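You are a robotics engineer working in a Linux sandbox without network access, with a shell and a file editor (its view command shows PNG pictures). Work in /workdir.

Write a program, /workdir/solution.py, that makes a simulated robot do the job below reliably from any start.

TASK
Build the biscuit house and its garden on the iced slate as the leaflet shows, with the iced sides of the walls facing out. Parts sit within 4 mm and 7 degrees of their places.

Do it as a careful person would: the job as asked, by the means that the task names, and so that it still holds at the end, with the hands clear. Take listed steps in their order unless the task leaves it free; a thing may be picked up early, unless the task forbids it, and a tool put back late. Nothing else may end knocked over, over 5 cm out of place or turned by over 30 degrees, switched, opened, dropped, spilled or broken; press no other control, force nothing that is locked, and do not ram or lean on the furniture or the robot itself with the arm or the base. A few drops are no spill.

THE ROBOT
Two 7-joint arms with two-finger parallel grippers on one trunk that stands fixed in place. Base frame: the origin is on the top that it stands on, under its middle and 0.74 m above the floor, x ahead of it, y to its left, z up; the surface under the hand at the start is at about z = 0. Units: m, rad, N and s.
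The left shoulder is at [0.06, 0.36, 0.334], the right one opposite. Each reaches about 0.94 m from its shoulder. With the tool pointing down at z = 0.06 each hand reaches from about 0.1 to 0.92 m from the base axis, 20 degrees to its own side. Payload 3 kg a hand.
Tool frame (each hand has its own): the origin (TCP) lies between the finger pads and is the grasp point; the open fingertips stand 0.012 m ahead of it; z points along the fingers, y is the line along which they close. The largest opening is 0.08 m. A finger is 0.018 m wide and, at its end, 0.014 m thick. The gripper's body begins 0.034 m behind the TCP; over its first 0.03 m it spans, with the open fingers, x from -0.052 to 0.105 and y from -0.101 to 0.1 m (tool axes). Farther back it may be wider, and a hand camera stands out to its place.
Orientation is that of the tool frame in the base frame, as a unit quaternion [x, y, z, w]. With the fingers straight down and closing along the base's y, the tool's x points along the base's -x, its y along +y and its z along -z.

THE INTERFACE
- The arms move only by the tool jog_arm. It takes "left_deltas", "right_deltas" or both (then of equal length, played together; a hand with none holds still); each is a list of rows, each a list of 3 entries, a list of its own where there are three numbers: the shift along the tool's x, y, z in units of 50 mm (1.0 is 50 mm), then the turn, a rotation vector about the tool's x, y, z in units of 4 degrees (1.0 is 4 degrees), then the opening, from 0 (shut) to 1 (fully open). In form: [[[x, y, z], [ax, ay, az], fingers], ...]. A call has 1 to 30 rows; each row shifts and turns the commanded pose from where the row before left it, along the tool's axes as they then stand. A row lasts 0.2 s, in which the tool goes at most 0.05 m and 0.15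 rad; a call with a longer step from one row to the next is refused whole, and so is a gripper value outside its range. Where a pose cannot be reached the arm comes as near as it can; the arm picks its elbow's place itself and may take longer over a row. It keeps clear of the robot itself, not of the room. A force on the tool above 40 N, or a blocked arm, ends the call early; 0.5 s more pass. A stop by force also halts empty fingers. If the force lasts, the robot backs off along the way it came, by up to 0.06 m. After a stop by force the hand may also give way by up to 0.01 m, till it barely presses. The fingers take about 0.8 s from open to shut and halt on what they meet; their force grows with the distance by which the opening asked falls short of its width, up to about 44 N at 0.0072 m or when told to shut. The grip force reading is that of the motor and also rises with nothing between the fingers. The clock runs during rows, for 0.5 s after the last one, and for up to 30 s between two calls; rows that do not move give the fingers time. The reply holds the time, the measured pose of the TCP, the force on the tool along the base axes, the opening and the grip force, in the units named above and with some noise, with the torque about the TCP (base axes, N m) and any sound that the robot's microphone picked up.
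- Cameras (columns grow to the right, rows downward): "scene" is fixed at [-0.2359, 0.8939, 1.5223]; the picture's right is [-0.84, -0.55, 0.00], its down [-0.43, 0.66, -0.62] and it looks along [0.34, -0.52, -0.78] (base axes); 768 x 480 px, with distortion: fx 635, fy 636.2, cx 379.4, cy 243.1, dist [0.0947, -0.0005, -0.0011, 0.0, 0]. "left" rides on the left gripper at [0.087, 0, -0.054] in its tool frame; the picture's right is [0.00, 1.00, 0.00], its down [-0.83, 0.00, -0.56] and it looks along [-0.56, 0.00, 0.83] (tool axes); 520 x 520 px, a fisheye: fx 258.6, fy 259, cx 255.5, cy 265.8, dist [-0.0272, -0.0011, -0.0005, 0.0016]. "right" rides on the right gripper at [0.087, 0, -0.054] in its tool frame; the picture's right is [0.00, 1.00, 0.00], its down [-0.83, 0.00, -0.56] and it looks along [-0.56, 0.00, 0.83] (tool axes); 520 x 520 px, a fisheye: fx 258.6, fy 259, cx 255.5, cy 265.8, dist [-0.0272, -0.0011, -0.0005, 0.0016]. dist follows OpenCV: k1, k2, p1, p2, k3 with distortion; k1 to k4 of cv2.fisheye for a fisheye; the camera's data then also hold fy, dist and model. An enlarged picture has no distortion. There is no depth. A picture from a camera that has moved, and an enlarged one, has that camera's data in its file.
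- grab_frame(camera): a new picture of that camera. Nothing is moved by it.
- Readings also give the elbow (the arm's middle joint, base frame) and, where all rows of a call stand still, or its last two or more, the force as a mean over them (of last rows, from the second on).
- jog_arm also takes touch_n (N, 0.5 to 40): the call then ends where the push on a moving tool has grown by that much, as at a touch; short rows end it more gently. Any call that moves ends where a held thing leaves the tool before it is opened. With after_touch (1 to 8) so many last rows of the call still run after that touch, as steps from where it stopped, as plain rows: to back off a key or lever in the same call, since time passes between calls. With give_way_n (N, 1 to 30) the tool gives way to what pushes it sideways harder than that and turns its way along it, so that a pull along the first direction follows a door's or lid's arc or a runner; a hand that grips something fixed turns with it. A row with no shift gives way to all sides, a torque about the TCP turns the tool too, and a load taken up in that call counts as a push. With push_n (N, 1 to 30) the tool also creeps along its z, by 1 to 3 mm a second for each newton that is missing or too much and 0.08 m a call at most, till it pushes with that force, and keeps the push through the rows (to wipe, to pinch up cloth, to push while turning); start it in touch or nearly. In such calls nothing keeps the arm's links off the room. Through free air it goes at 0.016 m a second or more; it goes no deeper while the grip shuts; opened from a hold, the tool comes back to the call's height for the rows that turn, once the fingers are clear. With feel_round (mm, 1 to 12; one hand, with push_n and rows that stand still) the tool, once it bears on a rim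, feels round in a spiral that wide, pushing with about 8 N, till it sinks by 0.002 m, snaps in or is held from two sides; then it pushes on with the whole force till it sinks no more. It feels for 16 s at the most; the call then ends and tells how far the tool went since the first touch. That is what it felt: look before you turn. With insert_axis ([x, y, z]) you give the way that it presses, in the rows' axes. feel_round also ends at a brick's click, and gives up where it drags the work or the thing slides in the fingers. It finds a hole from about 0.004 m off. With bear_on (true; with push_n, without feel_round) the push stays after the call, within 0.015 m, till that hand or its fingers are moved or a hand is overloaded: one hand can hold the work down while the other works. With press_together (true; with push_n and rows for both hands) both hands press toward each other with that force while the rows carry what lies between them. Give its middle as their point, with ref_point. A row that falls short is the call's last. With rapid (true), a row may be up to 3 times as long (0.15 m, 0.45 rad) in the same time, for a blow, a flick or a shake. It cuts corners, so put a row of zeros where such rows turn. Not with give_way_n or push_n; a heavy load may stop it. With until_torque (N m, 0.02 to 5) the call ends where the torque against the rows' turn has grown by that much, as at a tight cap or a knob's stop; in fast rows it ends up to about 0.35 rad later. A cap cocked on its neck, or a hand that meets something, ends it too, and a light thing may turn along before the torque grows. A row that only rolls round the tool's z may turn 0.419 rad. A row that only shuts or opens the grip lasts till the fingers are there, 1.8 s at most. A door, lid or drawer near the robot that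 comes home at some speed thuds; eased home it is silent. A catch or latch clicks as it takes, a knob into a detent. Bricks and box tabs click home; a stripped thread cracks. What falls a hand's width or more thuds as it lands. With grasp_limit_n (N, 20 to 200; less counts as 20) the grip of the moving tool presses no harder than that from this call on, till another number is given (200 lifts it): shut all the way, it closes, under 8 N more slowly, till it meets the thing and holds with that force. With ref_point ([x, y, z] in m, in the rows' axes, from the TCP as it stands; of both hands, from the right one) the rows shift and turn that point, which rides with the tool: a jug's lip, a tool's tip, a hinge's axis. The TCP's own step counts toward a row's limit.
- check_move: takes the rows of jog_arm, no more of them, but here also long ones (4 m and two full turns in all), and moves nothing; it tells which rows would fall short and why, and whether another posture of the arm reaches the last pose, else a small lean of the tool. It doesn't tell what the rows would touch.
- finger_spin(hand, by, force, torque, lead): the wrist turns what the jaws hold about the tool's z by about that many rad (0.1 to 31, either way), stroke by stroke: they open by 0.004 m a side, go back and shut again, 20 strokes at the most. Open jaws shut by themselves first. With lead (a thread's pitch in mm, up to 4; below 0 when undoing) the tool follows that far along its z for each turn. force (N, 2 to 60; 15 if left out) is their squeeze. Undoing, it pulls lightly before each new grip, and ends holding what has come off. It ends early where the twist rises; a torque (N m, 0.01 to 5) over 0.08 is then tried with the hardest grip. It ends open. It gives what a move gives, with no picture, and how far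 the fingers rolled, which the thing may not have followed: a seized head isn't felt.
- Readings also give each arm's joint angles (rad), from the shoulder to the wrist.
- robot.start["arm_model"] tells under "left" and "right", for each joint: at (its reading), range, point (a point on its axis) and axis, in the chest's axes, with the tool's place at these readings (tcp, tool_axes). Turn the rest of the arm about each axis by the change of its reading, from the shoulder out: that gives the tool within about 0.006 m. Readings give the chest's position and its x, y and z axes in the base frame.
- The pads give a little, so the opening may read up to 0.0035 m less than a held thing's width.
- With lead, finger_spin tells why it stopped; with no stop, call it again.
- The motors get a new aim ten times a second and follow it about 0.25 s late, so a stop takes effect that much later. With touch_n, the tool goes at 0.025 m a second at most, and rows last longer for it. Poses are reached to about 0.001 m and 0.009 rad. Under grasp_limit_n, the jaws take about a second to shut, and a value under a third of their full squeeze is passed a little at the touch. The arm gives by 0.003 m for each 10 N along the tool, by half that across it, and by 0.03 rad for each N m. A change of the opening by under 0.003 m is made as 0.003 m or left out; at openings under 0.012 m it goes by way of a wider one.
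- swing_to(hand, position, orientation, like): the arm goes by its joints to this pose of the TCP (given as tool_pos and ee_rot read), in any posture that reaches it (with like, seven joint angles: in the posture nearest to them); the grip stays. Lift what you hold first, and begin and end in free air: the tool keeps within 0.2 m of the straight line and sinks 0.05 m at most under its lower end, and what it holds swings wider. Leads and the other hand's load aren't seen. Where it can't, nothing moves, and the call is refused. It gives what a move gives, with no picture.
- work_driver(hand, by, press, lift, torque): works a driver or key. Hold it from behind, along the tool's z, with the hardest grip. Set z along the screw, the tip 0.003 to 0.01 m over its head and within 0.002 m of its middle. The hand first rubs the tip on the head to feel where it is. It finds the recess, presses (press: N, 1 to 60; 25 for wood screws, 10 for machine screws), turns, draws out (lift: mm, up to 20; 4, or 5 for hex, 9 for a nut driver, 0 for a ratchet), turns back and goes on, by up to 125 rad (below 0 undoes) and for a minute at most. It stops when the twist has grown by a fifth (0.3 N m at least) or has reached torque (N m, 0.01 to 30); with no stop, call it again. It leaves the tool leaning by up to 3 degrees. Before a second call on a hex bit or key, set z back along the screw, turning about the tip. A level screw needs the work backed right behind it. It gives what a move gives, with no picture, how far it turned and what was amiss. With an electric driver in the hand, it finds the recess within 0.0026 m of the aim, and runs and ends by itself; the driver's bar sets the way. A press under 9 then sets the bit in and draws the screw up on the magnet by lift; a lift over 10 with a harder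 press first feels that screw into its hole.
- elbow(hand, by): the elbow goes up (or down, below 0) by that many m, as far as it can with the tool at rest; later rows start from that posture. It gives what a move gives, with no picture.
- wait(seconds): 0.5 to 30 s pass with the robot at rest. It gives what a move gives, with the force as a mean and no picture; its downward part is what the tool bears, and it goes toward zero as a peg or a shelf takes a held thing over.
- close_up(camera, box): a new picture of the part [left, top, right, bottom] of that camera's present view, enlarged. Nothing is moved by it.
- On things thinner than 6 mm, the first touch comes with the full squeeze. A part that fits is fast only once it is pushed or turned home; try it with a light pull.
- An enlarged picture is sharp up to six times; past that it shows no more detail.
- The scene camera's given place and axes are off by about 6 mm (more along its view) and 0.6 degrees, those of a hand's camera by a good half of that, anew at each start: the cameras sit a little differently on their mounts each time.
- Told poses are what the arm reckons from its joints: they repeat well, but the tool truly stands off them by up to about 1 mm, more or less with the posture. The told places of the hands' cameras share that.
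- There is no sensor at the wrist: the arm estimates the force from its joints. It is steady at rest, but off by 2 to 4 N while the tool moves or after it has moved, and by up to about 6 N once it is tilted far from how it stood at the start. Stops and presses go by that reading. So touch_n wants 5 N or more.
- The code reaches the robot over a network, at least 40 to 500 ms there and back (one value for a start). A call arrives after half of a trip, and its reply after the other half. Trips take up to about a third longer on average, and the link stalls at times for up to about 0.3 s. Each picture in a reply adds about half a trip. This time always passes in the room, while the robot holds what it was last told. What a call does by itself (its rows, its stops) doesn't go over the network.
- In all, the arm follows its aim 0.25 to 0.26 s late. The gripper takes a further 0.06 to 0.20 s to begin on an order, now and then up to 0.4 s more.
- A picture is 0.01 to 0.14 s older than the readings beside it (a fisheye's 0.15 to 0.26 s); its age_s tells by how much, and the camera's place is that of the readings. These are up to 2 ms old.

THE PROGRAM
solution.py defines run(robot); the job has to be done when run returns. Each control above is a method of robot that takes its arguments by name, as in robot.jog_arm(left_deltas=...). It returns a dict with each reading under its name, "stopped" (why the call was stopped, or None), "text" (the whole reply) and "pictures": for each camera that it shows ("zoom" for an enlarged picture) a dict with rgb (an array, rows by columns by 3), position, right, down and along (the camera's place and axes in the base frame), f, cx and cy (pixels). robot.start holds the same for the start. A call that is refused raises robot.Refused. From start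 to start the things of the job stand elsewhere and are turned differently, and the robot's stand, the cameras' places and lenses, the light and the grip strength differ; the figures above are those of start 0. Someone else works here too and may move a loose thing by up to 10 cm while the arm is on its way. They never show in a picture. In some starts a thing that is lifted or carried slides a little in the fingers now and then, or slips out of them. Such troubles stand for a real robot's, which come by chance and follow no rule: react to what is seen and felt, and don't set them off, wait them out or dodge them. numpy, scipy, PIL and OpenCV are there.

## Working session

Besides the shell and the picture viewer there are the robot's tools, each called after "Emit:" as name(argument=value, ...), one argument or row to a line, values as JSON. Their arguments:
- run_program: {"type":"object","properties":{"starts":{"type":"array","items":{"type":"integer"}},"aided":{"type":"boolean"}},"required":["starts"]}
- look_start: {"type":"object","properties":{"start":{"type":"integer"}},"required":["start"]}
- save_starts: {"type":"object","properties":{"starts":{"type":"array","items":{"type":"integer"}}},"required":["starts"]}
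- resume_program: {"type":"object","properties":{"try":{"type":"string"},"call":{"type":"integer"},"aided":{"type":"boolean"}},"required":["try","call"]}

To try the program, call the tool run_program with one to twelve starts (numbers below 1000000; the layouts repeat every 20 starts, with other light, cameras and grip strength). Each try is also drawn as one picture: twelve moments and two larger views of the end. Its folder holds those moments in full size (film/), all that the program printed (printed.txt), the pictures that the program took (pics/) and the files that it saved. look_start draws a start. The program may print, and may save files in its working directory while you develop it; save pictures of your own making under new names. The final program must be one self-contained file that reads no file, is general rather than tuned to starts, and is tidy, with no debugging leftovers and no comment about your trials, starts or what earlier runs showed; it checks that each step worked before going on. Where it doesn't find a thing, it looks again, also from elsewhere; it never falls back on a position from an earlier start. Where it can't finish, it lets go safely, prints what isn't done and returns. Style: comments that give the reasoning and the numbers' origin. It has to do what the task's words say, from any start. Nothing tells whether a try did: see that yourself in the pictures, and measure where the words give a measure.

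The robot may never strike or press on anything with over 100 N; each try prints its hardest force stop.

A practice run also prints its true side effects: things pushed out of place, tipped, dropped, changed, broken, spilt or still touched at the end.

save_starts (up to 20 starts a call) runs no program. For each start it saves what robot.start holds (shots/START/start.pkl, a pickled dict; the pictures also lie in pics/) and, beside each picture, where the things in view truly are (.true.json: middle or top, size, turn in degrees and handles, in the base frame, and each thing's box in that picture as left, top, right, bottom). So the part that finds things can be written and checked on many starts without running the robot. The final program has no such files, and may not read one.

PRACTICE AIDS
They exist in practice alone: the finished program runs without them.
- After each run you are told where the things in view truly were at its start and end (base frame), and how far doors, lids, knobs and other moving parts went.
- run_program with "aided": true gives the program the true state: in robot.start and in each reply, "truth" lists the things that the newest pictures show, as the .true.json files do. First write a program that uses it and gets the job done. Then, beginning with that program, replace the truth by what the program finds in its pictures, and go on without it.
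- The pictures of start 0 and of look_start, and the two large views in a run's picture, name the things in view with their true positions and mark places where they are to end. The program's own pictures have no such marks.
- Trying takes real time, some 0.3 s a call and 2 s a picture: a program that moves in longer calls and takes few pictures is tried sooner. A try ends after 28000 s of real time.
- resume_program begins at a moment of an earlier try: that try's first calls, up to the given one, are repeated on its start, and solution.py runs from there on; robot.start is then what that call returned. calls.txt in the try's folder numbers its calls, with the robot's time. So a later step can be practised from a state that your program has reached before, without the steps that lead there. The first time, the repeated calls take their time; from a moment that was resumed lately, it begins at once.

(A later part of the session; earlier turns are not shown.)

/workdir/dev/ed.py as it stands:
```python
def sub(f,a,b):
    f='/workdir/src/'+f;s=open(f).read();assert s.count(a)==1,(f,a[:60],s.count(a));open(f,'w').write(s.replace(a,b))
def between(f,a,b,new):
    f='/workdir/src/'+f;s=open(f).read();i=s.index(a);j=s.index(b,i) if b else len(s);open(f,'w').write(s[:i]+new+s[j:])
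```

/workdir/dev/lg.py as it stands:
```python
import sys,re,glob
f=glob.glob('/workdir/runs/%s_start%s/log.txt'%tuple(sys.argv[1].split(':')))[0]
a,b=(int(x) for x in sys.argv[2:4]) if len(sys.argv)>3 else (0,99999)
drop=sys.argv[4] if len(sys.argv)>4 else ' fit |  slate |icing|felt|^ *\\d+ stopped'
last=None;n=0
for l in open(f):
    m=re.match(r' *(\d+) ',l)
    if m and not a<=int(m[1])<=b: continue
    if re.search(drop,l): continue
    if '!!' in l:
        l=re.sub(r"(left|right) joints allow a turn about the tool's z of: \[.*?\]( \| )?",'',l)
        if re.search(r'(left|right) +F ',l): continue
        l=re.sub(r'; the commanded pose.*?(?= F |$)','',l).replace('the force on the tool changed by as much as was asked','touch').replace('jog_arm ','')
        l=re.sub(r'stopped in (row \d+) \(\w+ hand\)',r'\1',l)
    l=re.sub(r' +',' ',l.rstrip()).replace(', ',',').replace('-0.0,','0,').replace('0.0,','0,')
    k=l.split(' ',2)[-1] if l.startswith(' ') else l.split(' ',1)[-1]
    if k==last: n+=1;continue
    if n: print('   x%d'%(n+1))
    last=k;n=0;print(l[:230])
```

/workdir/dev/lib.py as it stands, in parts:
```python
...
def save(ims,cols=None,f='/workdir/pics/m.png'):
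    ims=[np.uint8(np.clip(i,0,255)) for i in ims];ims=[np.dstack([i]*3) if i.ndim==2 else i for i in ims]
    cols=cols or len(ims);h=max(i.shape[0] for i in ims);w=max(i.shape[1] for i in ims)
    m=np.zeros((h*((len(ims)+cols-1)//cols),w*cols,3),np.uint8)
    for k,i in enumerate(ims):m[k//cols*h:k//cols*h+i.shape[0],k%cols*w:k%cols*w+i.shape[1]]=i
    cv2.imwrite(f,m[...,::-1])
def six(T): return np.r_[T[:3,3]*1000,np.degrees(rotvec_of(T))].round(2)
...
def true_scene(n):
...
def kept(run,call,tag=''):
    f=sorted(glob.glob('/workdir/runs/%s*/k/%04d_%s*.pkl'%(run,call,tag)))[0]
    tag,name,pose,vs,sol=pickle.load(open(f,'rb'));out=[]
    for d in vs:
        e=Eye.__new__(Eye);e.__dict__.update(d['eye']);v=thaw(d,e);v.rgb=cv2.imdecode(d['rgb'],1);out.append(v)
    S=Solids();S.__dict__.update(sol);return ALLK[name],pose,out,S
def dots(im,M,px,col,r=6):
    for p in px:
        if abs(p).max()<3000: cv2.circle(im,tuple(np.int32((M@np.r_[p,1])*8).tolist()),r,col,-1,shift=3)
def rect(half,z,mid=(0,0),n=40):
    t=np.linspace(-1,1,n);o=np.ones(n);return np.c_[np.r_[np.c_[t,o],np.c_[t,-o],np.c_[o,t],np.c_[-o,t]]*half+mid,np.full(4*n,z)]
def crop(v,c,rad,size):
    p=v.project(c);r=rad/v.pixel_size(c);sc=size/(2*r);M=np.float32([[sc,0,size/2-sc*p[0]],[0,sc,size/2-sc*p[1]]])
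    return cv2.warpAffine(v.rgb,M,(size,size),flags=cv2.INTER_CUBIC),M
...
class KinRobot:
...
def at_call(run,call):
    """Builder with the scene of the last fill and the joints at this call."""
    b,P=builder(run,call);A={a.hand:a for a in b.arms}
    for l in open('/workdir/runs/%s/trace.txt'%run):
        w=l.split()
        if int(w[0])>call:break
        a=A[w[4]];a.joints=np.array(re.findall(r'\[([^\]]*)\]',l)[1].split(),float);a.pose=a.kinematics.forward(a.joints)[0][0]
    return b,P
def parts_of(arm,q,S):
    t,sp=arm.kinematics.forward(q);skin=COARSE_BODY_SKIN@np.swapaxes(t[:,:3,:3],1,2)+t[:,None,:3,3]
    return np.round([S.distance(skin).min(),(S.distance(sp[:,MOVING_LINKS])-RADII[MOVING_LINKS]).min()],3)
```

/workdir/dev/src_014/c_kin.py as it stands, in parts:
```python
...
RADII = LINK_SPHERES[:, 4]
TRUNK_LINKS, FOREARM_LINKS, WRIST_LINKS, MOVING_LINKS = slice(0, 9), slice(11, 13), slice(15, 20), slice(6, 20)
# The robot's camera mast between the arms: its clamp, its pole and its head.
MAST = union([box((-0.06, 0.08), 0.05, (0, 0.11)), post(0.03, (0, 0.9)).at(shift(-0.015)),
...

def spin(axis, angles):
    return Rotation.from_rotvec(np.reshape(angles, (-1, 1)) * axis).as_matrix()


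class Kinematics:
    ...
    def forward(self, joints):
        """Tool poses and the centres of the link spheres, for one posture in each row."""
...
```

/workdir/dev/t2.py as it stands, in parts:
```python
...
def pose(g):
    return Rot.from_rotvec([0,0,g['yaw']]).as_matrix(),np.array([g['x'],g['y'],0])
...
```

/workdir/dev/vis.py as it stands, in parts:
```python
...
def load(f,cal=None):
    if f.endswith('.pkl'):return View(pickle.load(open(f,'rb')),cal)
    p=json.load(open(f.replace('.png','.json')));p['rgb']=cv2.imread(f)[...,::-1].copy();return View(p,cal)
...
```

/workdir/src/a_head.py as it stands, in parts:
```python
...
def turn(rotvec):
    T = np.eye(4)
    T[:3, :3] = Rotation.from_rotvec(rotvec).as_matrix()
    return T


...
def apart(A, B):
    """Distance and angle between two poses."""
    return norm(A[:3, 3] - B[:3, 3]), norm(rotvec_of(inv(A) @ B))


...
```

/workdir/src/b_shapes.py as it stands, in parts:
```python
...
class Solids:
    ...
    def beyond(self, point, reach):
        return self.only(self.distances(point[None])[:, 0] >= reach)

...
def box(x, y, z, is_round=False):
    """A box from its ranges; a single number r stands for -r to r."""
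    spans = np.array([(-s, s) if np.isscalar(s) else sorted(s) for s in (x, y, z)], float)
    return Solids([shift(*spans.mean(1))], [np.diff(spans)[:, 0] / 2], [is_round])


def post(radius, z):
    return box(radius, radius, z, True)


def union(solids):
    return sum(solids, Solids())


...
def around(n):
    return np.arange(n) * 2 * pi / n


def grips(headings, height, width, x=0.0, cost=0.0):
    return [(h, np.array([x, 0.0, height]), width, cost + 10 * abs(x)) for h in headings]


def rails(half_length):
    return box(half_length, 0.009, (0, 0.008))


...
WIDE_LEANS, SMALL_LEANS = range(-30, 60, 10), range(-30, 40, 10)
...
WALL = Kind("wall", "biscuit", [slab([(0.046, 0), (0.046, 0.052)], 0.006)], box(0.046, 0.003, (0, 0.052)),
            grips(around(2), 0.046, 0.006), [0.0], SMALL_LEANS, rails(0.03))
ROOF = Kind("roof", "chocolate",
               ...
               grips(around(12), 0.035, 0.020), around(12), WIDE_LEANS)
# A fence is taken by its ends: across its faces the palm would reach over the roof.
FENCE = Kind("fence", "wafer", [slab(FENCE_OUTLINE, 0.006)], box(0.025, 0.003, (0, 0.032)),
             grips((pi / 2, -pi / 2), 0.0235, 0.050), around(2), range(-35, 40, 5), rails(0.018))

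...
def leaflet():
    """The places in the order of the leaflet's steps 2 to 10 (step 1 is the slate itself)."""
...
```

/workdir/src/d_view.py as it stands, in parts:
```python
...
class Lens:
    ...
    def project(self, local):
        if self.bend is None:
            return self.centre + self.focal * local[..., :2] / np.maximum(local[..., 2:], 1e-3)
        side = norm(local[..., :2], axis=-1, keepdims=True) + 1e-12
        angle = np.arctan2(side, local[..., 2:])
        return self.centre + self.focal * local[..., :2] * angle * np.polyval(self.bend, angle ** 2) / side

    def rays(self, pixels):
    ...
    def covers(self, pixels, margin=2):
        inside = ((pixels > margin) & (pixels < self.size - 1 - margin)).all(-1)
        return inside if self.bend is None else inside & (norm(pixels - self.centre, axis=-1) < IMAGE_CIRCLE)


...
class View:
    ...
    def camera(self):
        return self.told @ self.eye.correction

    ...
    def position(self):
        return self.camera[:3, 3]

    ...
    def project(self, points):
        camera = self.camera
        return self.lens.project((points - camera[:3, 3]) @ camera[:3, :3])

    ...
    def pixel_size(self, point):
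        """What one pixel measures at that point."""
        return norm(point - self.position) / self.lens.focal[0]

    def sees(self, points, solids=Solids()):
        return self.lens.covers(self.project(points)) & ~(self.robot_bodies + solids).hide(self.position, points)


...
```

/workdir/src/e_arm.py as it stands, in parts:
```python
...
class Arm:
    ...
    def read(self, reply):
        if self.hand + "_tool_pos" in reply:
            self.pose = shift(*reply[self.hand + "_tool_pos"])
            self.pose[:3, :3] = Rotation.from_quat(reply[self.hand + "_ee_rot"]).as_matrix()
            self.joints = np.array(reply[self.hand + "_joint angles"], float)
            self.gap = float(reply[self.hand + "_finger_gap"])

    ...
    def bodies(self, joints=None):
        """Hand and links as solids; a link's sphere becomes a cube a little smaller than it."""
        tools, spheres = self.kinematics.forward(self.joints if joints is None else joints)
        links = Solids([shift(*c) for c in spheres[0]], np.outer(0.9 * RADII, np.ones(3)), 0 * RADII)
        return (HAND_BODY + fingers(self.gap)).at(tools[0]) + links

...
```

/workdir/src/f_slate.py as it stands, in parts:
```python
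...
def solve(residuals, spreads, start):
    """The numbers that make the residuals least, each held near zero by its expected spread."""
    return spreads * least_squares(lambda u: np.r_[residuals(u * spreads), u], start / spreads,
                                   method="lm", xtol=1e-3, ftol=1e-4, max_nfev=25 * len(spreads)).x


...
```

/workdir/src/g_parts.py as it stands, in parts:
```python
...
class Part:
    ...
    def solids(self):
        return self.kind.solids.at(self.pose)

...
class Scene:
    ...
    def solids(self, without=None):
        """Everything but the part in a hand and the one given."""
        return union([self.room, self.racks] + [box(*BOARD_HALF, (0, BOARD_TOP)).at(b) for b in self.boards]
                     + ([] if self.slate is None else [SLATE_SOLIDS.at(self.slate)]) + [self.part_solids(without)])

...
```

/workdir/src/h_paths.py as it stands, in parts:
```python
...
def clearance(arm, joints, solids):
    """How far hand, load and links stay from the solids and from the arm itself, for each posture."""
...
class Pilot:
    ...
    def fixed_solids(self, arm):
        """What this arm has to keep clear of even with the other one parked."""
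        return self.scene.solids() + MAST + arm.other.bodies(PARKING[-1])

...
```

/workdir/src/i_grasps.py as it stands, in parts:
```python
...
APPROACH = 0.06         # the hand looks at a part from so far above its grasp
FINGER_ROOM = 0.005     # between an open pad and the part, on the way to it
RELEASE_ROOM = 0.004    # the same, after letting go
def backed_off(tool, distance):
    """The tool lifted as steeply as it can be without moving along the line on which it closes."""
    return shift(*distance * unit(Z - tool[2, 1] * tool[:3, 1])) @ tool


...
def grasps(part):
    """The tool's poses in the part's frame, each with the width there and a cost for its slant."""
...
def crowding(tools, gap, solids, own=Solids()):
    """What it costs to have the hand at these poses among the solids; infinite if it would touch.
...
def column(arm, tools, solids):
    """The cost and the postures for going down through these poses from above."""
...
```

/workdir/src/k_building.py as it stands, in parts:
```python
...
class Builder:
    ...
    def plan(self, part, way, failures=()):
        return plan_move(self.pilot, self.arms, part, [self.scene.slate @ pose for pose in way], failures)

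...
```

View /workdir/start0/pics/000_scene.png

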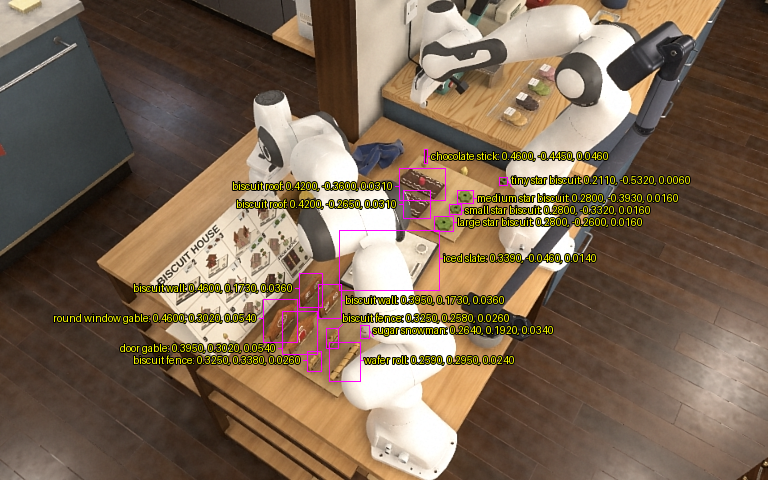

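```bash
cd /workdir && export OMP_NUM_THREADS=1 && ls runs/015_start4 | head -20; python dev/lg.py 015:10 340 400 | head -50; grep -E "^36[0-4] " runs/015_start10/trace.txt | cut -c1-420
```

```text
calls.txt
film
film.png
k
log.txt
pics
printed.txt
solution.py
trace.txt
 342 confirm roof 0.72 1.0 [0.5 -0.3 1.6 -0.2 -0.8 0.2]
 345 grip 0.0166 0.018 [0.3 -0.3 -0.2 0.0 -0.2 -0.1]
 355 refused it found no way there; nothing moved
 357 watcher True [272.8 -99.6 280.2 0.0 0.0 0.0]
 360 held [(341,0.99),(324,0.88),(206,0.64)] [1.5,-1.7,0.1,0,0.2,-0.2,-0.2,-0.6,3.4,-0.1,-0.4,0.5]
 361 !! right right hand out of reach,approached as far as the arm can: row 3 (row 3: the arm would meet the other arm; short by 0.025 m and 0.0 rad) F [0.1,-0.5,-1.2] gap 0.0164
 362 !! right right hand out of reach,approached as far as the arm can: row 1 (row 1: the arm would meet the other arm; short by 0.003 m and 0.0 rad) F [0,-0.4,-1.1] gap 0.0164
 364 held [(313,0.99),(321,0.87),(206,0.94)] [1.9,-1.3,0.7,0,0,-0.1,-0.3,0.1,0,-0.4,0.4,-0.1]
 365 !! right right hand out of reach,approached as far as the arm can: row 1 (row 1: the arm would meet the other arm; short by 0.004 m and 0.0 rad) F [0,-0.5,-1.1] gap 0.0164
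 367 held [(320,0.99),(321,0.87),(206,0.93)] [1.9,-1.3,0.7,0,0,-0.1,0,0,0,0,-0.1,0.0]
 368 !! right right hand out of reach,approached as far as the arm can: row 1 (row 1: the arm would meet the other arm; short by 0.004 m and 0.0 rad) F [0.1,-0.5,-1.1] gap 0.0164
 370 held [(320,0.99),(321,0.88),(206,0.94)] [1.8,-1.4,0.7,0,0,-0.1,0,0,0,0,0.1,0.0]
 371 !! right right hand out of reach,approached as far as the arm can: row 1 (row 1: the arm would meet the other arm; short by 0.004 m and 0.0 rad) F [0.1,-0.6,-1.1] gap 0.0164
 372 !! right right hand out of reach,approached as far as the arm can: row 1 (row 1: the arm would meet the other arm; short by 0.004 m and 0.0 rad) F [0.1,-0.5,-1.2] gap 0.0164
 373 !! right right hand out of reach,approached as far as the arm can: row 1 (row 1: the arm would meet the other arm; short by 0.004 m and 0.0 rad) F [0.1,-0.5,-1.1] gap 0.0164
 374 !! right right hand out of reach,approached as far as the arm can: row 1 (row 1: the arm would meet the other arm; short by 0.004 m and 0.0 rad) F [0.1,-0.4,-1.1] gap 0.0164
 379 held [(319,0.98),(322,0.93),(206,0.94)] [1.8,-1.4,0.8,0,0,-0.1,0.4,0,-0.2,-0.1,0.1,0.1]
 379 seated roof [-36.2 -2.7 68.6 0.1 -0.5 -0.3]
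 380 !! right right hand out of reach,approached as far as the arm can: row 1 (row 1: the arm would meet the other arm; short by 0.004 m and 0.0 rad) F [0.6,-1.1,0.1] gap 0.0164
 381 !! right right hand out of reach,approached as far as the arm can: row 1 (row 1: the arm would meet the other arm; short by 0.004 m and 0.0 rad) F [0.6,-1.2,0.4] gap 0.0164
 383 held [(318,0.98),(322,0.93),(206,0.92)] [1.8,-1.4,0.9,0,0,-0.1,0,0,0,0,0,-0.0]
 384 !! right right hand out of reach,approached as far as the arm can: row 1 (row 1: the arm would meet the other arm; short by 0.004 m and 0.0 rad) F [0.7,-1.1,0.3] gap 0.0164
 386 held [(318,0.99),(322,0.94),(206,0.91)] [1.8,-1.4,0.8,0,0,-0.1,0,0,0,0,0.1,0.0]
 387 !! right right hand out of reach,approached as far as the arm can: row 1 (row 1: the arm would meet the other arm; short by 0.004 m and 0.0 rad) F [0.7,-1.1,0.2] gap 0.0164
 389 held [(318,0.99),(322,0.94),(206,0.84)] [1.8,-1.4,0.8,0,0,-0.1,0.1,0,0,0,0,-0.0]
 390 !! right right hand out of reach,approached as far as the arm can: row 1 (row 1: the arm would meet the other arm; short by 0.004 m and 0.0 rad) F [0.6,-1.0,0.2] gap 0.0164
 391 !! right right hand out of reach,approached as far as the arm can: row 1 (row 1: the arm would meet the other arm; short by 0.004 m and 0.0 rad) F [0.6,-1.1,0.2] gap 0.0164
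 392 !! right right hand out of reach,approached as far as the arm can: row 1 (row 1: the arm would meet the other arm; short by 0.004 m and 0.0 rad) F [0.7,-1.2,0.3] gap 0.0164
 393 !! right right hand out of reach,approached as far as the arm can: row 1 (row 1: the arm would meet the other arm; short by 0.004 m and 0.0 rad) F [0.6,-1.1,0.2] gap 0.0164
 398 held [(318,0.99),(322,0.94),(206,0.89)] [1.7,-1.4,0.9,0,0,-0.1,-0.1,0,0,0,0.1,0.0]
 398 seated roof [-36.2 -2.8 68.5 0.1 -0.7 -0.2]
 399 !! right right hand out of reach,approached as far as the arm can: row 1 (row 1: the arm would meet the other arm; short by 0.004 m and 0.0 rad) F [0.7,-1.0,0.2] gap 0.0164
 400 !! right right hand out of reach,approached as far as the arm can: row 1 (row 1: the arm would meet the other arm; short by 0.004 m and 0.0 rad) F [0.6,-1.0,0.1] gap 0.0164
360 665.9 1667 grab_frame right [186.3 120.2 239.7 -28.6 159.2 -31.8] [ 0.211  0.44   1.328  2.107 -0.752  1.405  1.552] None 0.0164 None 
361 668.9 1675 jog_arm right [185.3 123.4 186.5 -28.6 159.2 -31.8] [ 0.333  0.529  1.187  2.122 -0.841  1.34   1.628] None 0.0164 [0.1, -0.5, -1.2] ['right hand out of reach, approached as far as the arm can: row 3 (row 3: the arm would meet the other arm; short by 0.025 m and 0.0 rad)']
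362 669.9 1678 jog_arm right [185.4 123.5 186.7 -28.6 159.2 -31.8] [ 0.335  0.529  1.187  2.121 -0.841  1.34   1.627] None 0.0164 [0.0, -0.4, -1.1] ['right hand out of reach, approached as far as the arm can: row 1 (row 1: the arm would meet the other arm; short by 0.003 m and 0.0 rad)']
363 669.9 1680 close_up left [477.4 14.1 365.8 -175.7 31.3 12.3] [-0.712  0.476  1.588  1.892 -0.407  1.401 -2.489] None 0.08 None 
364 669.9 1682 grab_frame right [185.4 123.5 186.7 -28.6 159.2 -31.8] [ 0.335  0.529  1.187  2.121 -0.841  1.34   1.627] None 0.0164 None 
```

```bash
cd /workdir && export OMP_NUM_THREADS=1 && cat > dev/t40.py <<'E'
exec(open('/workdir/dev/lib.py').read())
for c in (354,360,361):
    b,P=at_call('015_start10',c);L,R=b.arms
    tL,sL=L.kinematics.forward(L.joints);tR,sR=R.kinematics.forward(R.joints)
    D=norm(sL[0][:,None]-sR[0][None],axis=2)-RADII[:,None]-RADII[None]
    i,j=np.unravel_index(D.argmin(),D.shape)
    print(c,R.joints,L.joints,'sph',D.min().round(3),i,j,'R vs Lbodies',parts_of(R,R.joints,L.bodies()),'L vs Rbodies',parts_of(L,L.joints,R.bodies()), clearance(L,L.joints,R.bodies()))
E
python dev/t40.py; grep -E "^35[0-9] " runs/015_start10/trace.txt | cut -c1-230; python - <<'E'
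import pickle
s=pickle.load(open('/workdir/shots/0/start.pkl','rb'))
print(s.keys()); print(s['text'][:1500] if 'text' in s else '')
E
```

```text
354 [ 0.209  0.442  1.33   2.107 -0.754  1.403  1.552] [-1.644  0.202 -0.065  1.497  0.016  1.403 -0.01 ] sph 0.073 6 18 R vs Lbodies [0.043 0.07 ] L vs Rbodies [0.64  0.069] [0.0688]
360 [ 0.211  0.44   1.328  2.107 -0.752  1.405  1.552] [-0.71   0.476  1.588  1.892 -0.407  1.401 -2.489] sph 0.039 5 19 R vs Lbodies [-0.005  0.029] L vs Rbodies [0.168 0.077] [0.0773]
361 [ 0.333  0.529  1.187  2.122 -0.841  1.34   1.628] [-0.71   0.476  1.588  1.892 -0.407  1.401 -2.489] sph 0.012 5 18 R vs Lbodies [-0.006  0.005] L vs Rbodies [0.144 0.074] [0.074]
350 648.7 1616 swing_to left [339.8 870.8 393.1 67.0 -163.3 9.2] [-1.021  0.14  -0.068  1.712  0.054  1.4   -0.321] [-1.0507  0.1388 -0.034   1.711   0.0485  1.4017 -0.316 ] 0.0268 [-1.6, -0.9, -1.1] []
351 650.7 1621 swing_to left [-22.6 986.4 456.4 -134.1 117.8 2.7] [-1.646  0.202 -0.063  1.497  0.014  1.401 -0.009] [-1.7  0.2  0.   1.5  0.   1.4  0. ] 0.0268 [-0.5, -1.4, -1.5] []
352 653.2 1627 swing_to right [273.1 69.1 280.8 -42.7 -159.1 23.8] [0.031 0.093 1.038 2.108 0.087 1.321 1.571] [-0.0059  0.0983  1.077   2.1074  0.0784  1.3225  1.5762] 0.0164 [1.3, -0.5, -1.7] []
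353 655.3 1633 swing_to right [186.4 120.3 239.7 -28.8 159.2 -31.8] [ 0.209  0.442  1.33   2.107 -0.754  1.403  1.552] [ 0.1833  0.4945  1.3727  2.1016 -0.796   1.4382  1.5827] 0.0164 [0.2, -0.6, -1.6] []
354 658.3 1642 jog_arm left [-21.9 986.5 456.6 -134.0 117.8 2.5] [-1.644  0.202 -0.065  1.497  0.016  1.403 -0.01 ] None 0.08 [-0.2, -1.6, -0.9] []
356 662.0 1653 swing_to left [577.8 647.9 333.5 -74.3 -157.3 15.0] [-1.185  0.337  0.77   1.693 -0.195  1.403 -1.251] [-1.1764  0.3311  0.7572  1.6939 -0.1886  1.4013 -1.2523] 0.08 [-1.1, -0.8, -1.7] []
357 664.6 1660 swing_to left [476.6 13.1 366.0 -175.5 31.6 12.2] [-0.709  0.476  1.587  1.892 -0.408  1.403 -2.489] [-0.7087  0.4601  1.5795  1.8908 -0.3931  1.3995 -2.4946] 0.08 [-1.1, -1.6, -1.7] []
358 665.9 1663 wait left [477.3 14.0 365.8 -175.7 31.3 12.3] [-0.71   0.476  1.588  1.892 -0.407  1.401 -2.489] None 0.08 [-0.6, -1.1, -1.7] []
359 665.9 1665 close_up left [477.3 14.0 365.8 -175.7 31.3 12.3] [-0.71   0.476  1.588  1.892 -0.407  1.401 -2.489] None 0.08 None 
dict_keys(['stopped', 'text', 'clock', 'left_tool_pos', 'left_ee_rot', 'left_ft_force', 'left_moment', 'left_finger_gap', 'left_finger_force', 'left_joint angles', 'left_elbow', 'right_tool_pos', 'right_ee_rot', 'right_ft_force', 'right_moment', 'right_finger_gap', 'right_finger_force', 'right_joint angles', 'right_elbow', 'chest position', 'chest axes', 'pictures', 'arm_model'])
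clock: 0.0
left_tool_pos: [0.6205, 0.0527, 0.2754]
left_ee_rot: [0.0, 1.0, 0.0, 0.0]
left_ft_force: [0.0, 0.0, 0.0]
left_moment: [0.0, 0.0, 0.0]
left_finger_gap: 0.08
left_finger_force: 0.1
left_joint angles: [0.417, 0.325, 0.094, 1.782, -0.035, 1.035, 0.524]
left_elbow: [0.2199, 0.2811, 0.6069]
right_tool_pos: [0.4549, -0.4419, 0.3076]
right_ee_rot: [0.0, 1.0, 0.0, 0.0]
right_ft_force: [0.0, 0.0, 0.0]
right_moment: [0.0, 0.0, 0.0]
right_finger_gap: 0.08
right_finger_force: 0.0
right_joint angles: [-0.222, -0.412, 0.017, 2.564, 0.009, 0.99, -0.211]
right_elbow: [0.011, -0.347, 0.6571]
chest position: [0.0002, 0.0, 0.3339]
chest axes: [[1.0, 0.0, 0.0], [0.0, 1.0, 0.0], [0.0, 0.0, 1.0]]
```

```bash
cd /workdir && export OMP_NUM_THREADS=1 && cat > dev/t41.py <<'E'
exec(open('/workdir/dev/lib.py').read())
for n in range(20):
    sc=true_scene(n);P=[p for s in leaflet() for p in s]
    print(n,six(sc.slate)[[0,1,5]],'walls',[(sc.slate@p.pose)[:2,3].round(3) for p in P[2:4]],'fences',[(sc.slate@p.pose)[:2,3].round(3) for p in P[13:15]],'tree',(sc.slate@P[7].pose)[:2,3].round(3),'snow',(sc.slate@P[15].pose)[:2,3].round(3))
E
python dev/t41.py; ls shots/16/pics runs/015_start16/film runs/015_start16/pics | head -40
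```

```text
0 [339. -46. -84.] walls [array([ 0.365, -0.048]), array([0.356, 0.045])] fences [array([0.25 , 0.033]), array([ 0.26 , -0.058])] tree [ 0.378 -0.132] snow [ 0.286 -0.137]
1 [ 332.  -46. -100.] walls [array([ 0.357, -0.055]), array([0.373, 0.037])] fences [array([0.268, 0.055]), array([ 0.253, -0.036])] tree [ 0.346 -0.14 ] snow [ 0.256 -0.119]
2 [279. -38.  95.] walls [array([ 0.253, -0.036]), array([ 0.261, -0.129])] fences [array([ 0.366, -0.119]), array([ 0.358, -0.027])] tree [0.241 0.049] snow [0.333 0.052]
3 [344.  45. -92.] walls [array([0.37 , 0.039]), array([0.373, 0.133])] fences [array([0.267, 0.136]), array([0.264, 0.044])] tree [ 0.371 -0.046] snow [ 0.279 -0.038]
4 [322.  51. -23.] walls [array([0.336, 0.073]), array([0.251, 0.11 ])] fences [array([0.21 , 0.012]), array([ 0.294, -0.024])] tree [0.417 0.043] snow [ 0.376 -0.039]
5 [339. -48.  91.] walls [array([ 0.313, -0.044]), array([ 0.315, -0.137])] fences [array([ 0.421, -0.135]), array([ 0.419, -0.043])] tree [0.307 0.041] snow [0.4   0.038]
6 [333.  65. -92.] walls [array([0.359, 0.059]), array([0.362, 0.153])] fences [array([0.256, 0.156]), array([0.253, 0.064])] tree [ 0.36  -0.026] snow [ 0.268 -0.018]
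7 [318.  52. -28.] walls [array([0.334, 0.073]), array([0.252, 0.117])] fences [array([0.203, 0.023]), array([ 0.284, -0.021])] tree [0.412 0.036] snow [ 0.364 -0.043]
8 [ 359.   54. -100.] walls [array([0.384, 0.045]), array([0.4  , 0.137])] fences [array([0.295, 0.155]), array([0.28 , 0.064])] tree [ 0.373 -0.04 ] snow [ 0.283 -0.019]
9 [307.  62. 175.] walls [array([0.3  , 0.036]), array([0.393, 0.028])] fences [array([0.402, 0.134]), array([0.31 , 0.142])] tree [0.215 0.04 ] snow [0.228 0.131]
10 [266.  60. -22.] walls [array([0.28 , 0.082]), array([0.194, 0.117])] fences [array([0.154, 0.019]), array([ 0.24 , -0.016])] tree [0.361 0.054] snow [ 0.322 -0.029]
11 [282. -49. 145.] walls [array([ 0.263, -0.068]), array([ 0.34 , -0.121])] fences [array([ 0.4  , -0.034]), array([0.325, 0.019])] tree [ 0.191 -0.022] snow [0.248 0.051]
12 [266. -45. 178.] walls [array([ 0.26 , -0.071]), array([ 0.354, -0.074])] fences [array([0.357, 0.032]), array([0.265, 0.035])] tree [ 0.175 -0.072] snow [0.183 0.02 ]
13 [292.  60.   1.] walls [array([0.296, 0.086]), array([0.203, 0.084])] fences [array([ 0.205, -0.022]), array([ 0.297, -0.02 ])] tree [0.381 0.092] snow [ 0.378 -0.001]
14 [329.  71. -11.] walls [array([0.338, 0.096]), array([0.247, 0.113])] fences [array([0.227, 0.009]), array([ 0.318, -0.008])] tree [0.423 0.083] snow [ 0.401 -0.006]
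15 [299.   5. -14.] walls [array([0.31 , 0.029]), array([0.219, 0.052])] fences [array([ 0.194, -0.051]), array([ 0.284, -0.074])] tree [0.394 0.012] snow [ 0.366 -0.076]
16 [264.  73.  12.] walls [array([0.263, 0.099]), array([0.172, 0.08 ])] fences [array([ 0.195, -0.024]), array([ 0.285, -0.004])] tree [0.346 0.121] snow [0.36 0.03]
17 [ 281.  -42. -168.] walls [array([ 0.282, -0.068]), array([ 0.373, -0.049])] fences [array([0.35 , 0.055]), array([0.26 , 0.035])] tree [ 0.199 -0.09 ] snow [0.185 0.001]
18 [ 344.   52. -100.] walls [array([0.369, 0.043]), array([0.385, 0.135])] fences [array([0.28 , 0.153]), array([0.265, 0.062])] tree [ 0.358 -0.042] snow [ 0.268 -0.021]
19 [336.  63.   9.] walls [array([0.336, 0.089]), array([0.244, 0.075])] fences [array([ 0.262, -0.03 ]), array([ 0.352, -0.015])] tree [0.42  0.107] snow [0.43  0.015]
runs/015_start16/film:
00_0s.png
01_26s.png
02_64s.png
03_92s.png
04_150s.png
05_190s.png
06_270s.png
07_355s.png
08_444s.png
09_549s.png
10_755s.png
11_860s.png

runs/015_start16/pics:
000_left.json
000_left.png
000_right.json
000_right.png
000_scene.json
000_scene.png
003_left.json
003_left.png
007_zoom.json
007_zoom.png
011_zoom.json
011_zoom.png
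015_zoom.json
015_zoom.png
019_left.json
019_left.png
020_zoom.json
020_zoom.png
024_left.json
024_left.png
025_zoom.json
025_zoom.png
029_left.json
029_left.png
030_zoom.json
```

View /workdir/runs/015_start16/film.png

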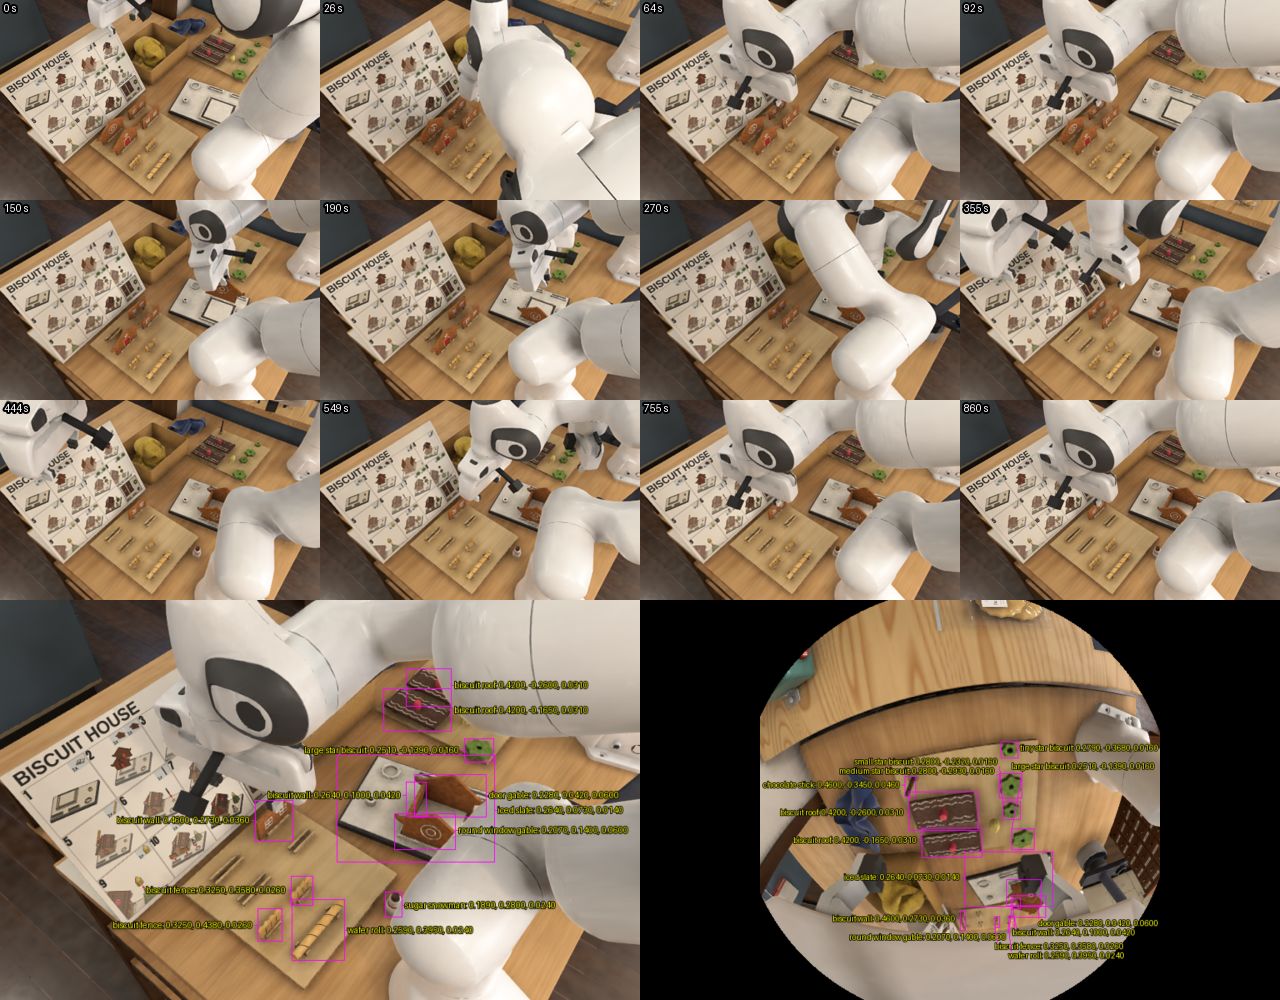

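```bash
cd /workdir && export OMP_NUM_THREADS=1 && cat > dev/t42.py <<'E'
exec(open('/workdir/dev/lib.py').read())
c=np.array([0.03,0,0.08]);cands=[]
for f in glob.glob('/workdir/runs/015_start*/k/*survey*.pkl'):
    run=f.split('/')[3];call=int(f.split('/')[-1][:4])
    k,T,vs,S=kept(run,call,'survey')
    for v in vs:
        v.robot_bodies=v.robot_bodies.beyond(np.array([0,0,.05]),.02)
        p=v.project(c)
        if v.lens.covers(p,40) and v.sees(c[None]+[[.06,0,0]])[0]: cands.append((v.pixel_size(c),run,call,v))
cands.sort(key=lambda x:x[0]);ims=[];seen=[]
for s,run,call,v in cands:
    if any(norm(v.position-p)<.08 for p in seen):continue
    seen.append(v.position);im,M=crop(v,c,.16,480)
    for z in (0,.11): dots(im,M,v.project(rect((.07,.05),z,(.01,0),15)),(255,0,0),8)
    dots(im,M,v.project(np.array([[-.015,0,z] for z in np.arange(0,.3,.02)])),(0,255,0),8)
    ims.append(im);print(run,call,v.position.round(2),round(s*1000,2))
    if len(ims)==6:break
save(ims,3)
E
python dev/t42.py
```

```text
015_start4 60 [ 0.39 -0.41  0.34] 2.33
015_start16 325 [0.39 0.41 0.35] 2.34
015_start4 561 [0.36 0.49 0.34] 2.49
015_start10 507 [ 0.36 -0.49  0.34] 2.49
```

View /workdir/pics/m.png

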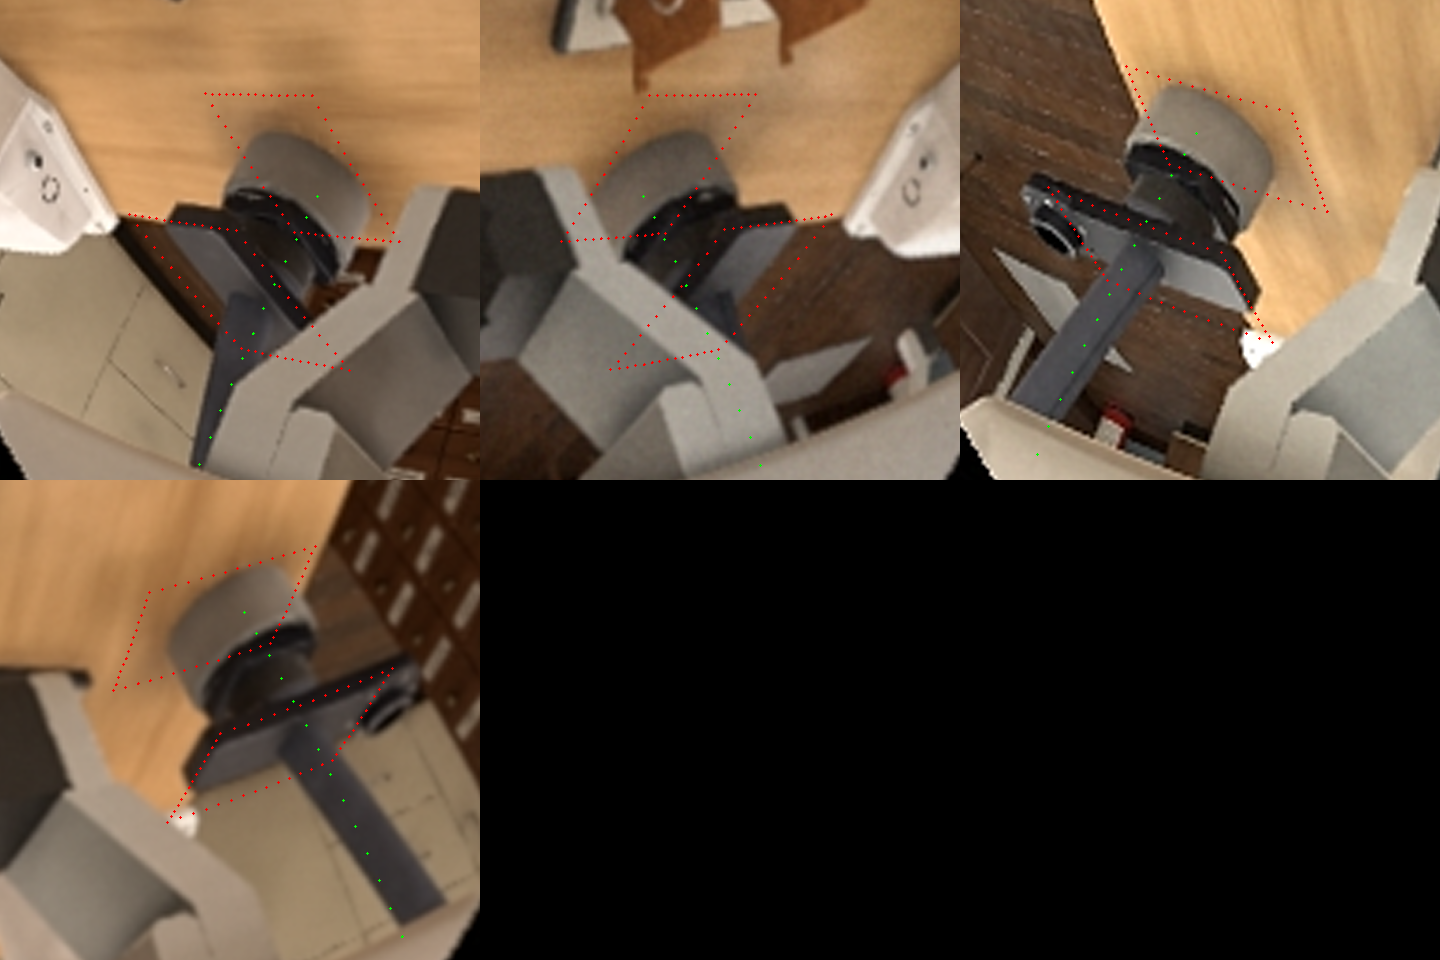

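```bash
cd /workdir && export OMP_NUM_THREADS=1 && cat >> dev/t42.py <<'E'
sel=[];seen=[]
for s,run,call,v in cands:
    if any(norm(v.position-p)<.08 for p in seen):continue
    seen.append(v.position);sel.append(v)
def ray(v,px):
    _,M=crop(v,c,.16,480);p=(np.array(px,float)-M[:,2])/M[0,0];return v.position,v.camera[:3,:3]@v.lens.rays(p)
def tri(*obs):
    A=0;b=0
    for i,px in obs:
        o,d=ray(sel[i],px);Q=np.eye(3)-np.outer(d,d);A=A+Q;b=b+Q@o
    p=np.linalg.solve(A,b);return p.round(3),[round(1000*norm(np.cross(p-ray(sel[i],px)[0],ray(sel[i],px)[1])),1) for i,px in obs]
print(tri((0,(168,225)),(1,(260,227))),tri((0,(218,228)),(1,(312,224))))
ims=[]
for v in sel:
    im,M=crop(v,c,.13,600)
    for z in (.09,.11): dots(im,M,v.project(rect((.09,.024),z,(-.015,0),15)),(255,0,0),8)
    for z in (0,.04):dots(im,M,v.project(np.array([[.05*math.cos(a)-.015,.05*math.sin(a),z] for a in around(30)])),(0,255,0),8)
    dots(im,M,v.project(np.array([[.02*a-.015,.02*b,z] for z in np.arange(.11,.3,.02) for a in (1,-1) for b in (1,-1)])),(0,255,255),8)
    ims.append(im)
save(ims,2)
E
python dev/t42.py | tail -1
```

```text
(array([0.069, 0.024, 0.103]), [np.float64(1.5), np.float64(1.5)]) (array([ 0.07 , -0.023,  0.104]), [np.float64(0.9), np.float64(0.9)])
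```

View /workdir/pics/m.png

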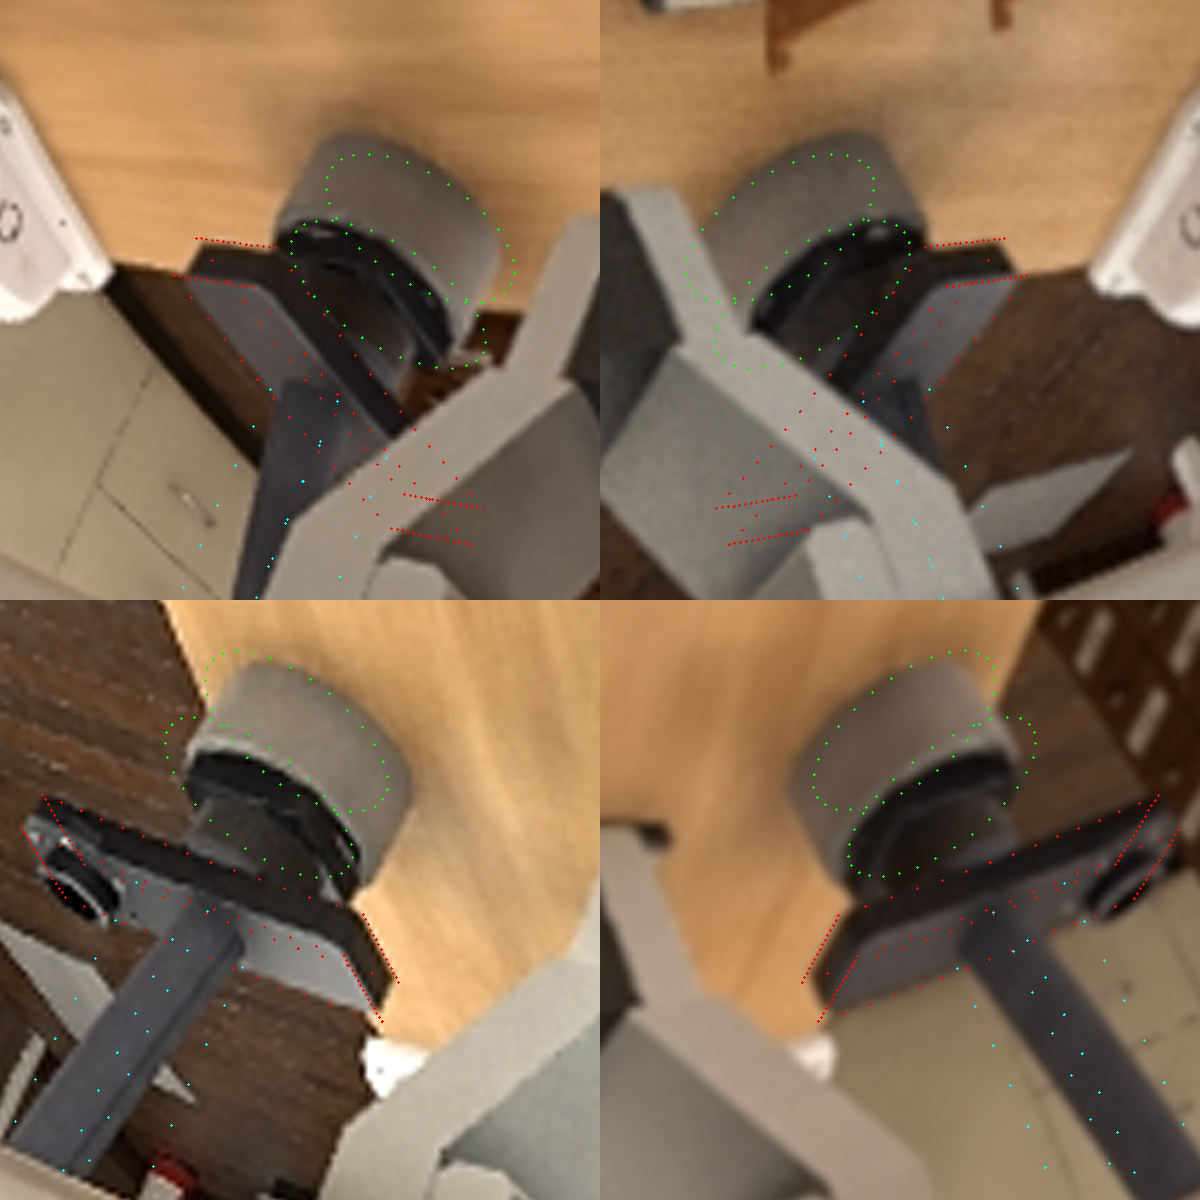

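```bash
cd /workdir && export OMP_NUM_THREADS=1 && python - <<'E'
import sys;sys.path.insert(0,'dev')
from ed import *
sub('c_kin.py','slice(15, 20), slice(6, 20)','slice(15, 20), slice(4, 20)')
between('c_kin.py',"# The robot's camera mast","\n\n\ndef spin",'''# The robot's camera mast between the arms, from pictures: its foot, a plate, its pole and its head.
MAST = union([post(0.05, (0, 0.09)), box((-0.105, 0.07), 0.024, (0.088, 0.104)), post(0.03, (0, 0.9)),
              box(0.12, 0.12, (0.82, 1.1))])''')
sub('b_shapes.py','''            grips(around(2), 0.046, 0.006), [0.0], SMALL_LEANS, rails(0.03))''','''            [g for x in (0, -0.015, 0.015) for g in grips(around(2), 0.046, 0.006, x)], [0.0], SMALL_LEANS,
            rails(0.03))''')
sub('b_shapes.py','''# A fence is taken by its ends: across its faces the palm would reach over the roof.''','''# A fence is taken by its ends, askew where room is short: across its faces the palm would meet the roof.''')
sub('b_shapes.py','''             grips((pi / 2, -pi / 2), 0.0235, 0.050), around(2), range(-35, 40, 5), rails(0.018))''','''             [g for a in (0, -0.15, 0.15, -0.3, 0.3) for g in grips(around(2) + pi / 2 + a, 0.0235, 0.050, cost=5 * abs(a))],
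             around(2), range(-35, 40, 5), rails(0.018))''')
E
cat > dev/t20.py <<'E'
exec(open('/workdir/dev/lib.py').read())
def true_builder(n):
    b=Builder(KinRobot(n));t=true_scene(n);t.columns=b.scene.columns;b.scene.__dict__.update(t.__dict__);return b
def breakdown(b,P,p,way):
    sc=b.scene;S=sc.solids(without=p)+sc.columns;a=P.arm;F=b.pilot.fixed_solids(a)
    tk=[backed_off(p.pose@P.grasp,d) for d in(APPROACH,.025,0)];end=a.kinematics.forward(P.putting[-1])[0][0]
    sp=min((turn(x*Z) for x in p.kind.turns),key=lambda s:apart(sc.slate@way[-1]@s@P.grasp,end)[1]);pu=[sc.slate@w@sp@P.grasp for w in way]
    g=[c for G,w,c in grasps(p) if np.allclose(G,P.grasp)][0]
    return 'g%.1f c%.1f,%.1f k%.1f,%.1f'%(g,crowding(tk[1:],P.width+2*FINGER_ROOM,S,p.solids),crowding([backed_off(pu[-1],.025)]+pu[1:],P.width+2*RELEASE_ROOM,S),column(a,tk[::2],F)[0],column(a,[pu[0],pu[-1]],F)[0])
if __name__=='__main__':
  for n in map(int,sys.argv[1:]):
    b=true_builder(n);sc=b.scene;o=[];t0=time.time()
    for pl in b.places:
            c=[p for p in sc.parts if p.kind is pl.kind and not p.place]
            if not c:continue
            P,p=min([(b.plan(p,pl.way),p) for p in c],key=lambda q:q[0].cost if q[0] else 99)
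            lean=P and np.degrees(np.arctan2(P.grasp[2,0],-P.grasp[2,2]))
            o.append(pl.kind.name[:6]+(' %s %.1f/%.0f (%s)'%(P.arm.hand[0],P.cost,lean,breakdown(b,P,p,pl.way)) if P else ' NONE!!! %s'%p.pose[:3,3].round(3))) if not P or P.cost>2.5 else 0
            p.pose=sc.slate@pl.pose;p.place=pl
    print(n,round(time.time()-t0),'; '.join(o),flush=True)
E
(python dev/t20.py 0 1 2 3 4 5 6 7 8 9 > /tmp/a.txt &  python dev/t20.py 10 11 12 13 14 15 16 17 18 19 > /tmp/b.txt; wait); cat /tmp/a.txt /tmp/b.txt
```

```text
0 36 tiny s r 6.4/-10 (g2.0 c0.8,0.3 k3.2,0.1)
1 35 medium r 5.8/-10 (g2.0 c0.5,0.6 k2.4,0.3)
2 44 tiny s r 4.9/-10 (g0.0 c1.0,0.4 k3.3,0.1)
3 43 wafer  r 2.5/-20 (g0.2 c0.5,0.3 k1.4,0.1)
4 43 wafer  r 2.9/20 (g0.2 c0.7,0.3 k1.7,0.1)
5 33 tiny s r 4.6/-10 (g0.0 c0.8,0.4 k3.1,0.1)
6 35 
7 39 medium NONE!!! [ 0.237 -0.427  0.001]
8 42 medium NONE!!! [ 0.212 -0.448  0.001]
9 43 tiny s l 6.3/40 (g2.7 c1.6,0.8 k0.6,0.5)
10 41 tiny s l 2.5/-20 (g0.2 c0.6,0.4 k1.2,0.1); fence NONE!!! [0.325 0.438 0.01 ]
11 31 tiny s r 6.1/-20 (g0.2 c1.2,0.4 k3.7,0.6); mering NONE!!! [ 0.438 -0.503  0.01 ]
12 37 medium r 6.4/-20 (g0.2 c1.3,0.7 k3.6,0.7); tiny s r 3.0/30 (g0.4 c0.5,0.8 k0.6,0.7)
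13 38 
14 35 medium NONE!!! [ 0.183 -0.427  0.001]
15 38 small  r 5.2/-10 (g0.0 c1.3,0.7 k3.0,0.1)
16 43 
17 45 medium l 3.6/30 (g0.4 c1.1,0.3 k1.5,0.2); tiny s NONE!!! [ 0.23 -0.45  0.01]
18 44 medium l 5.9/-20 (g2.2 c0.8,0.5 k2.3,0.1)
19 37 medium r 7.6/-10 (g2.0 c0.5,1.5 k3.4,0.1)
```

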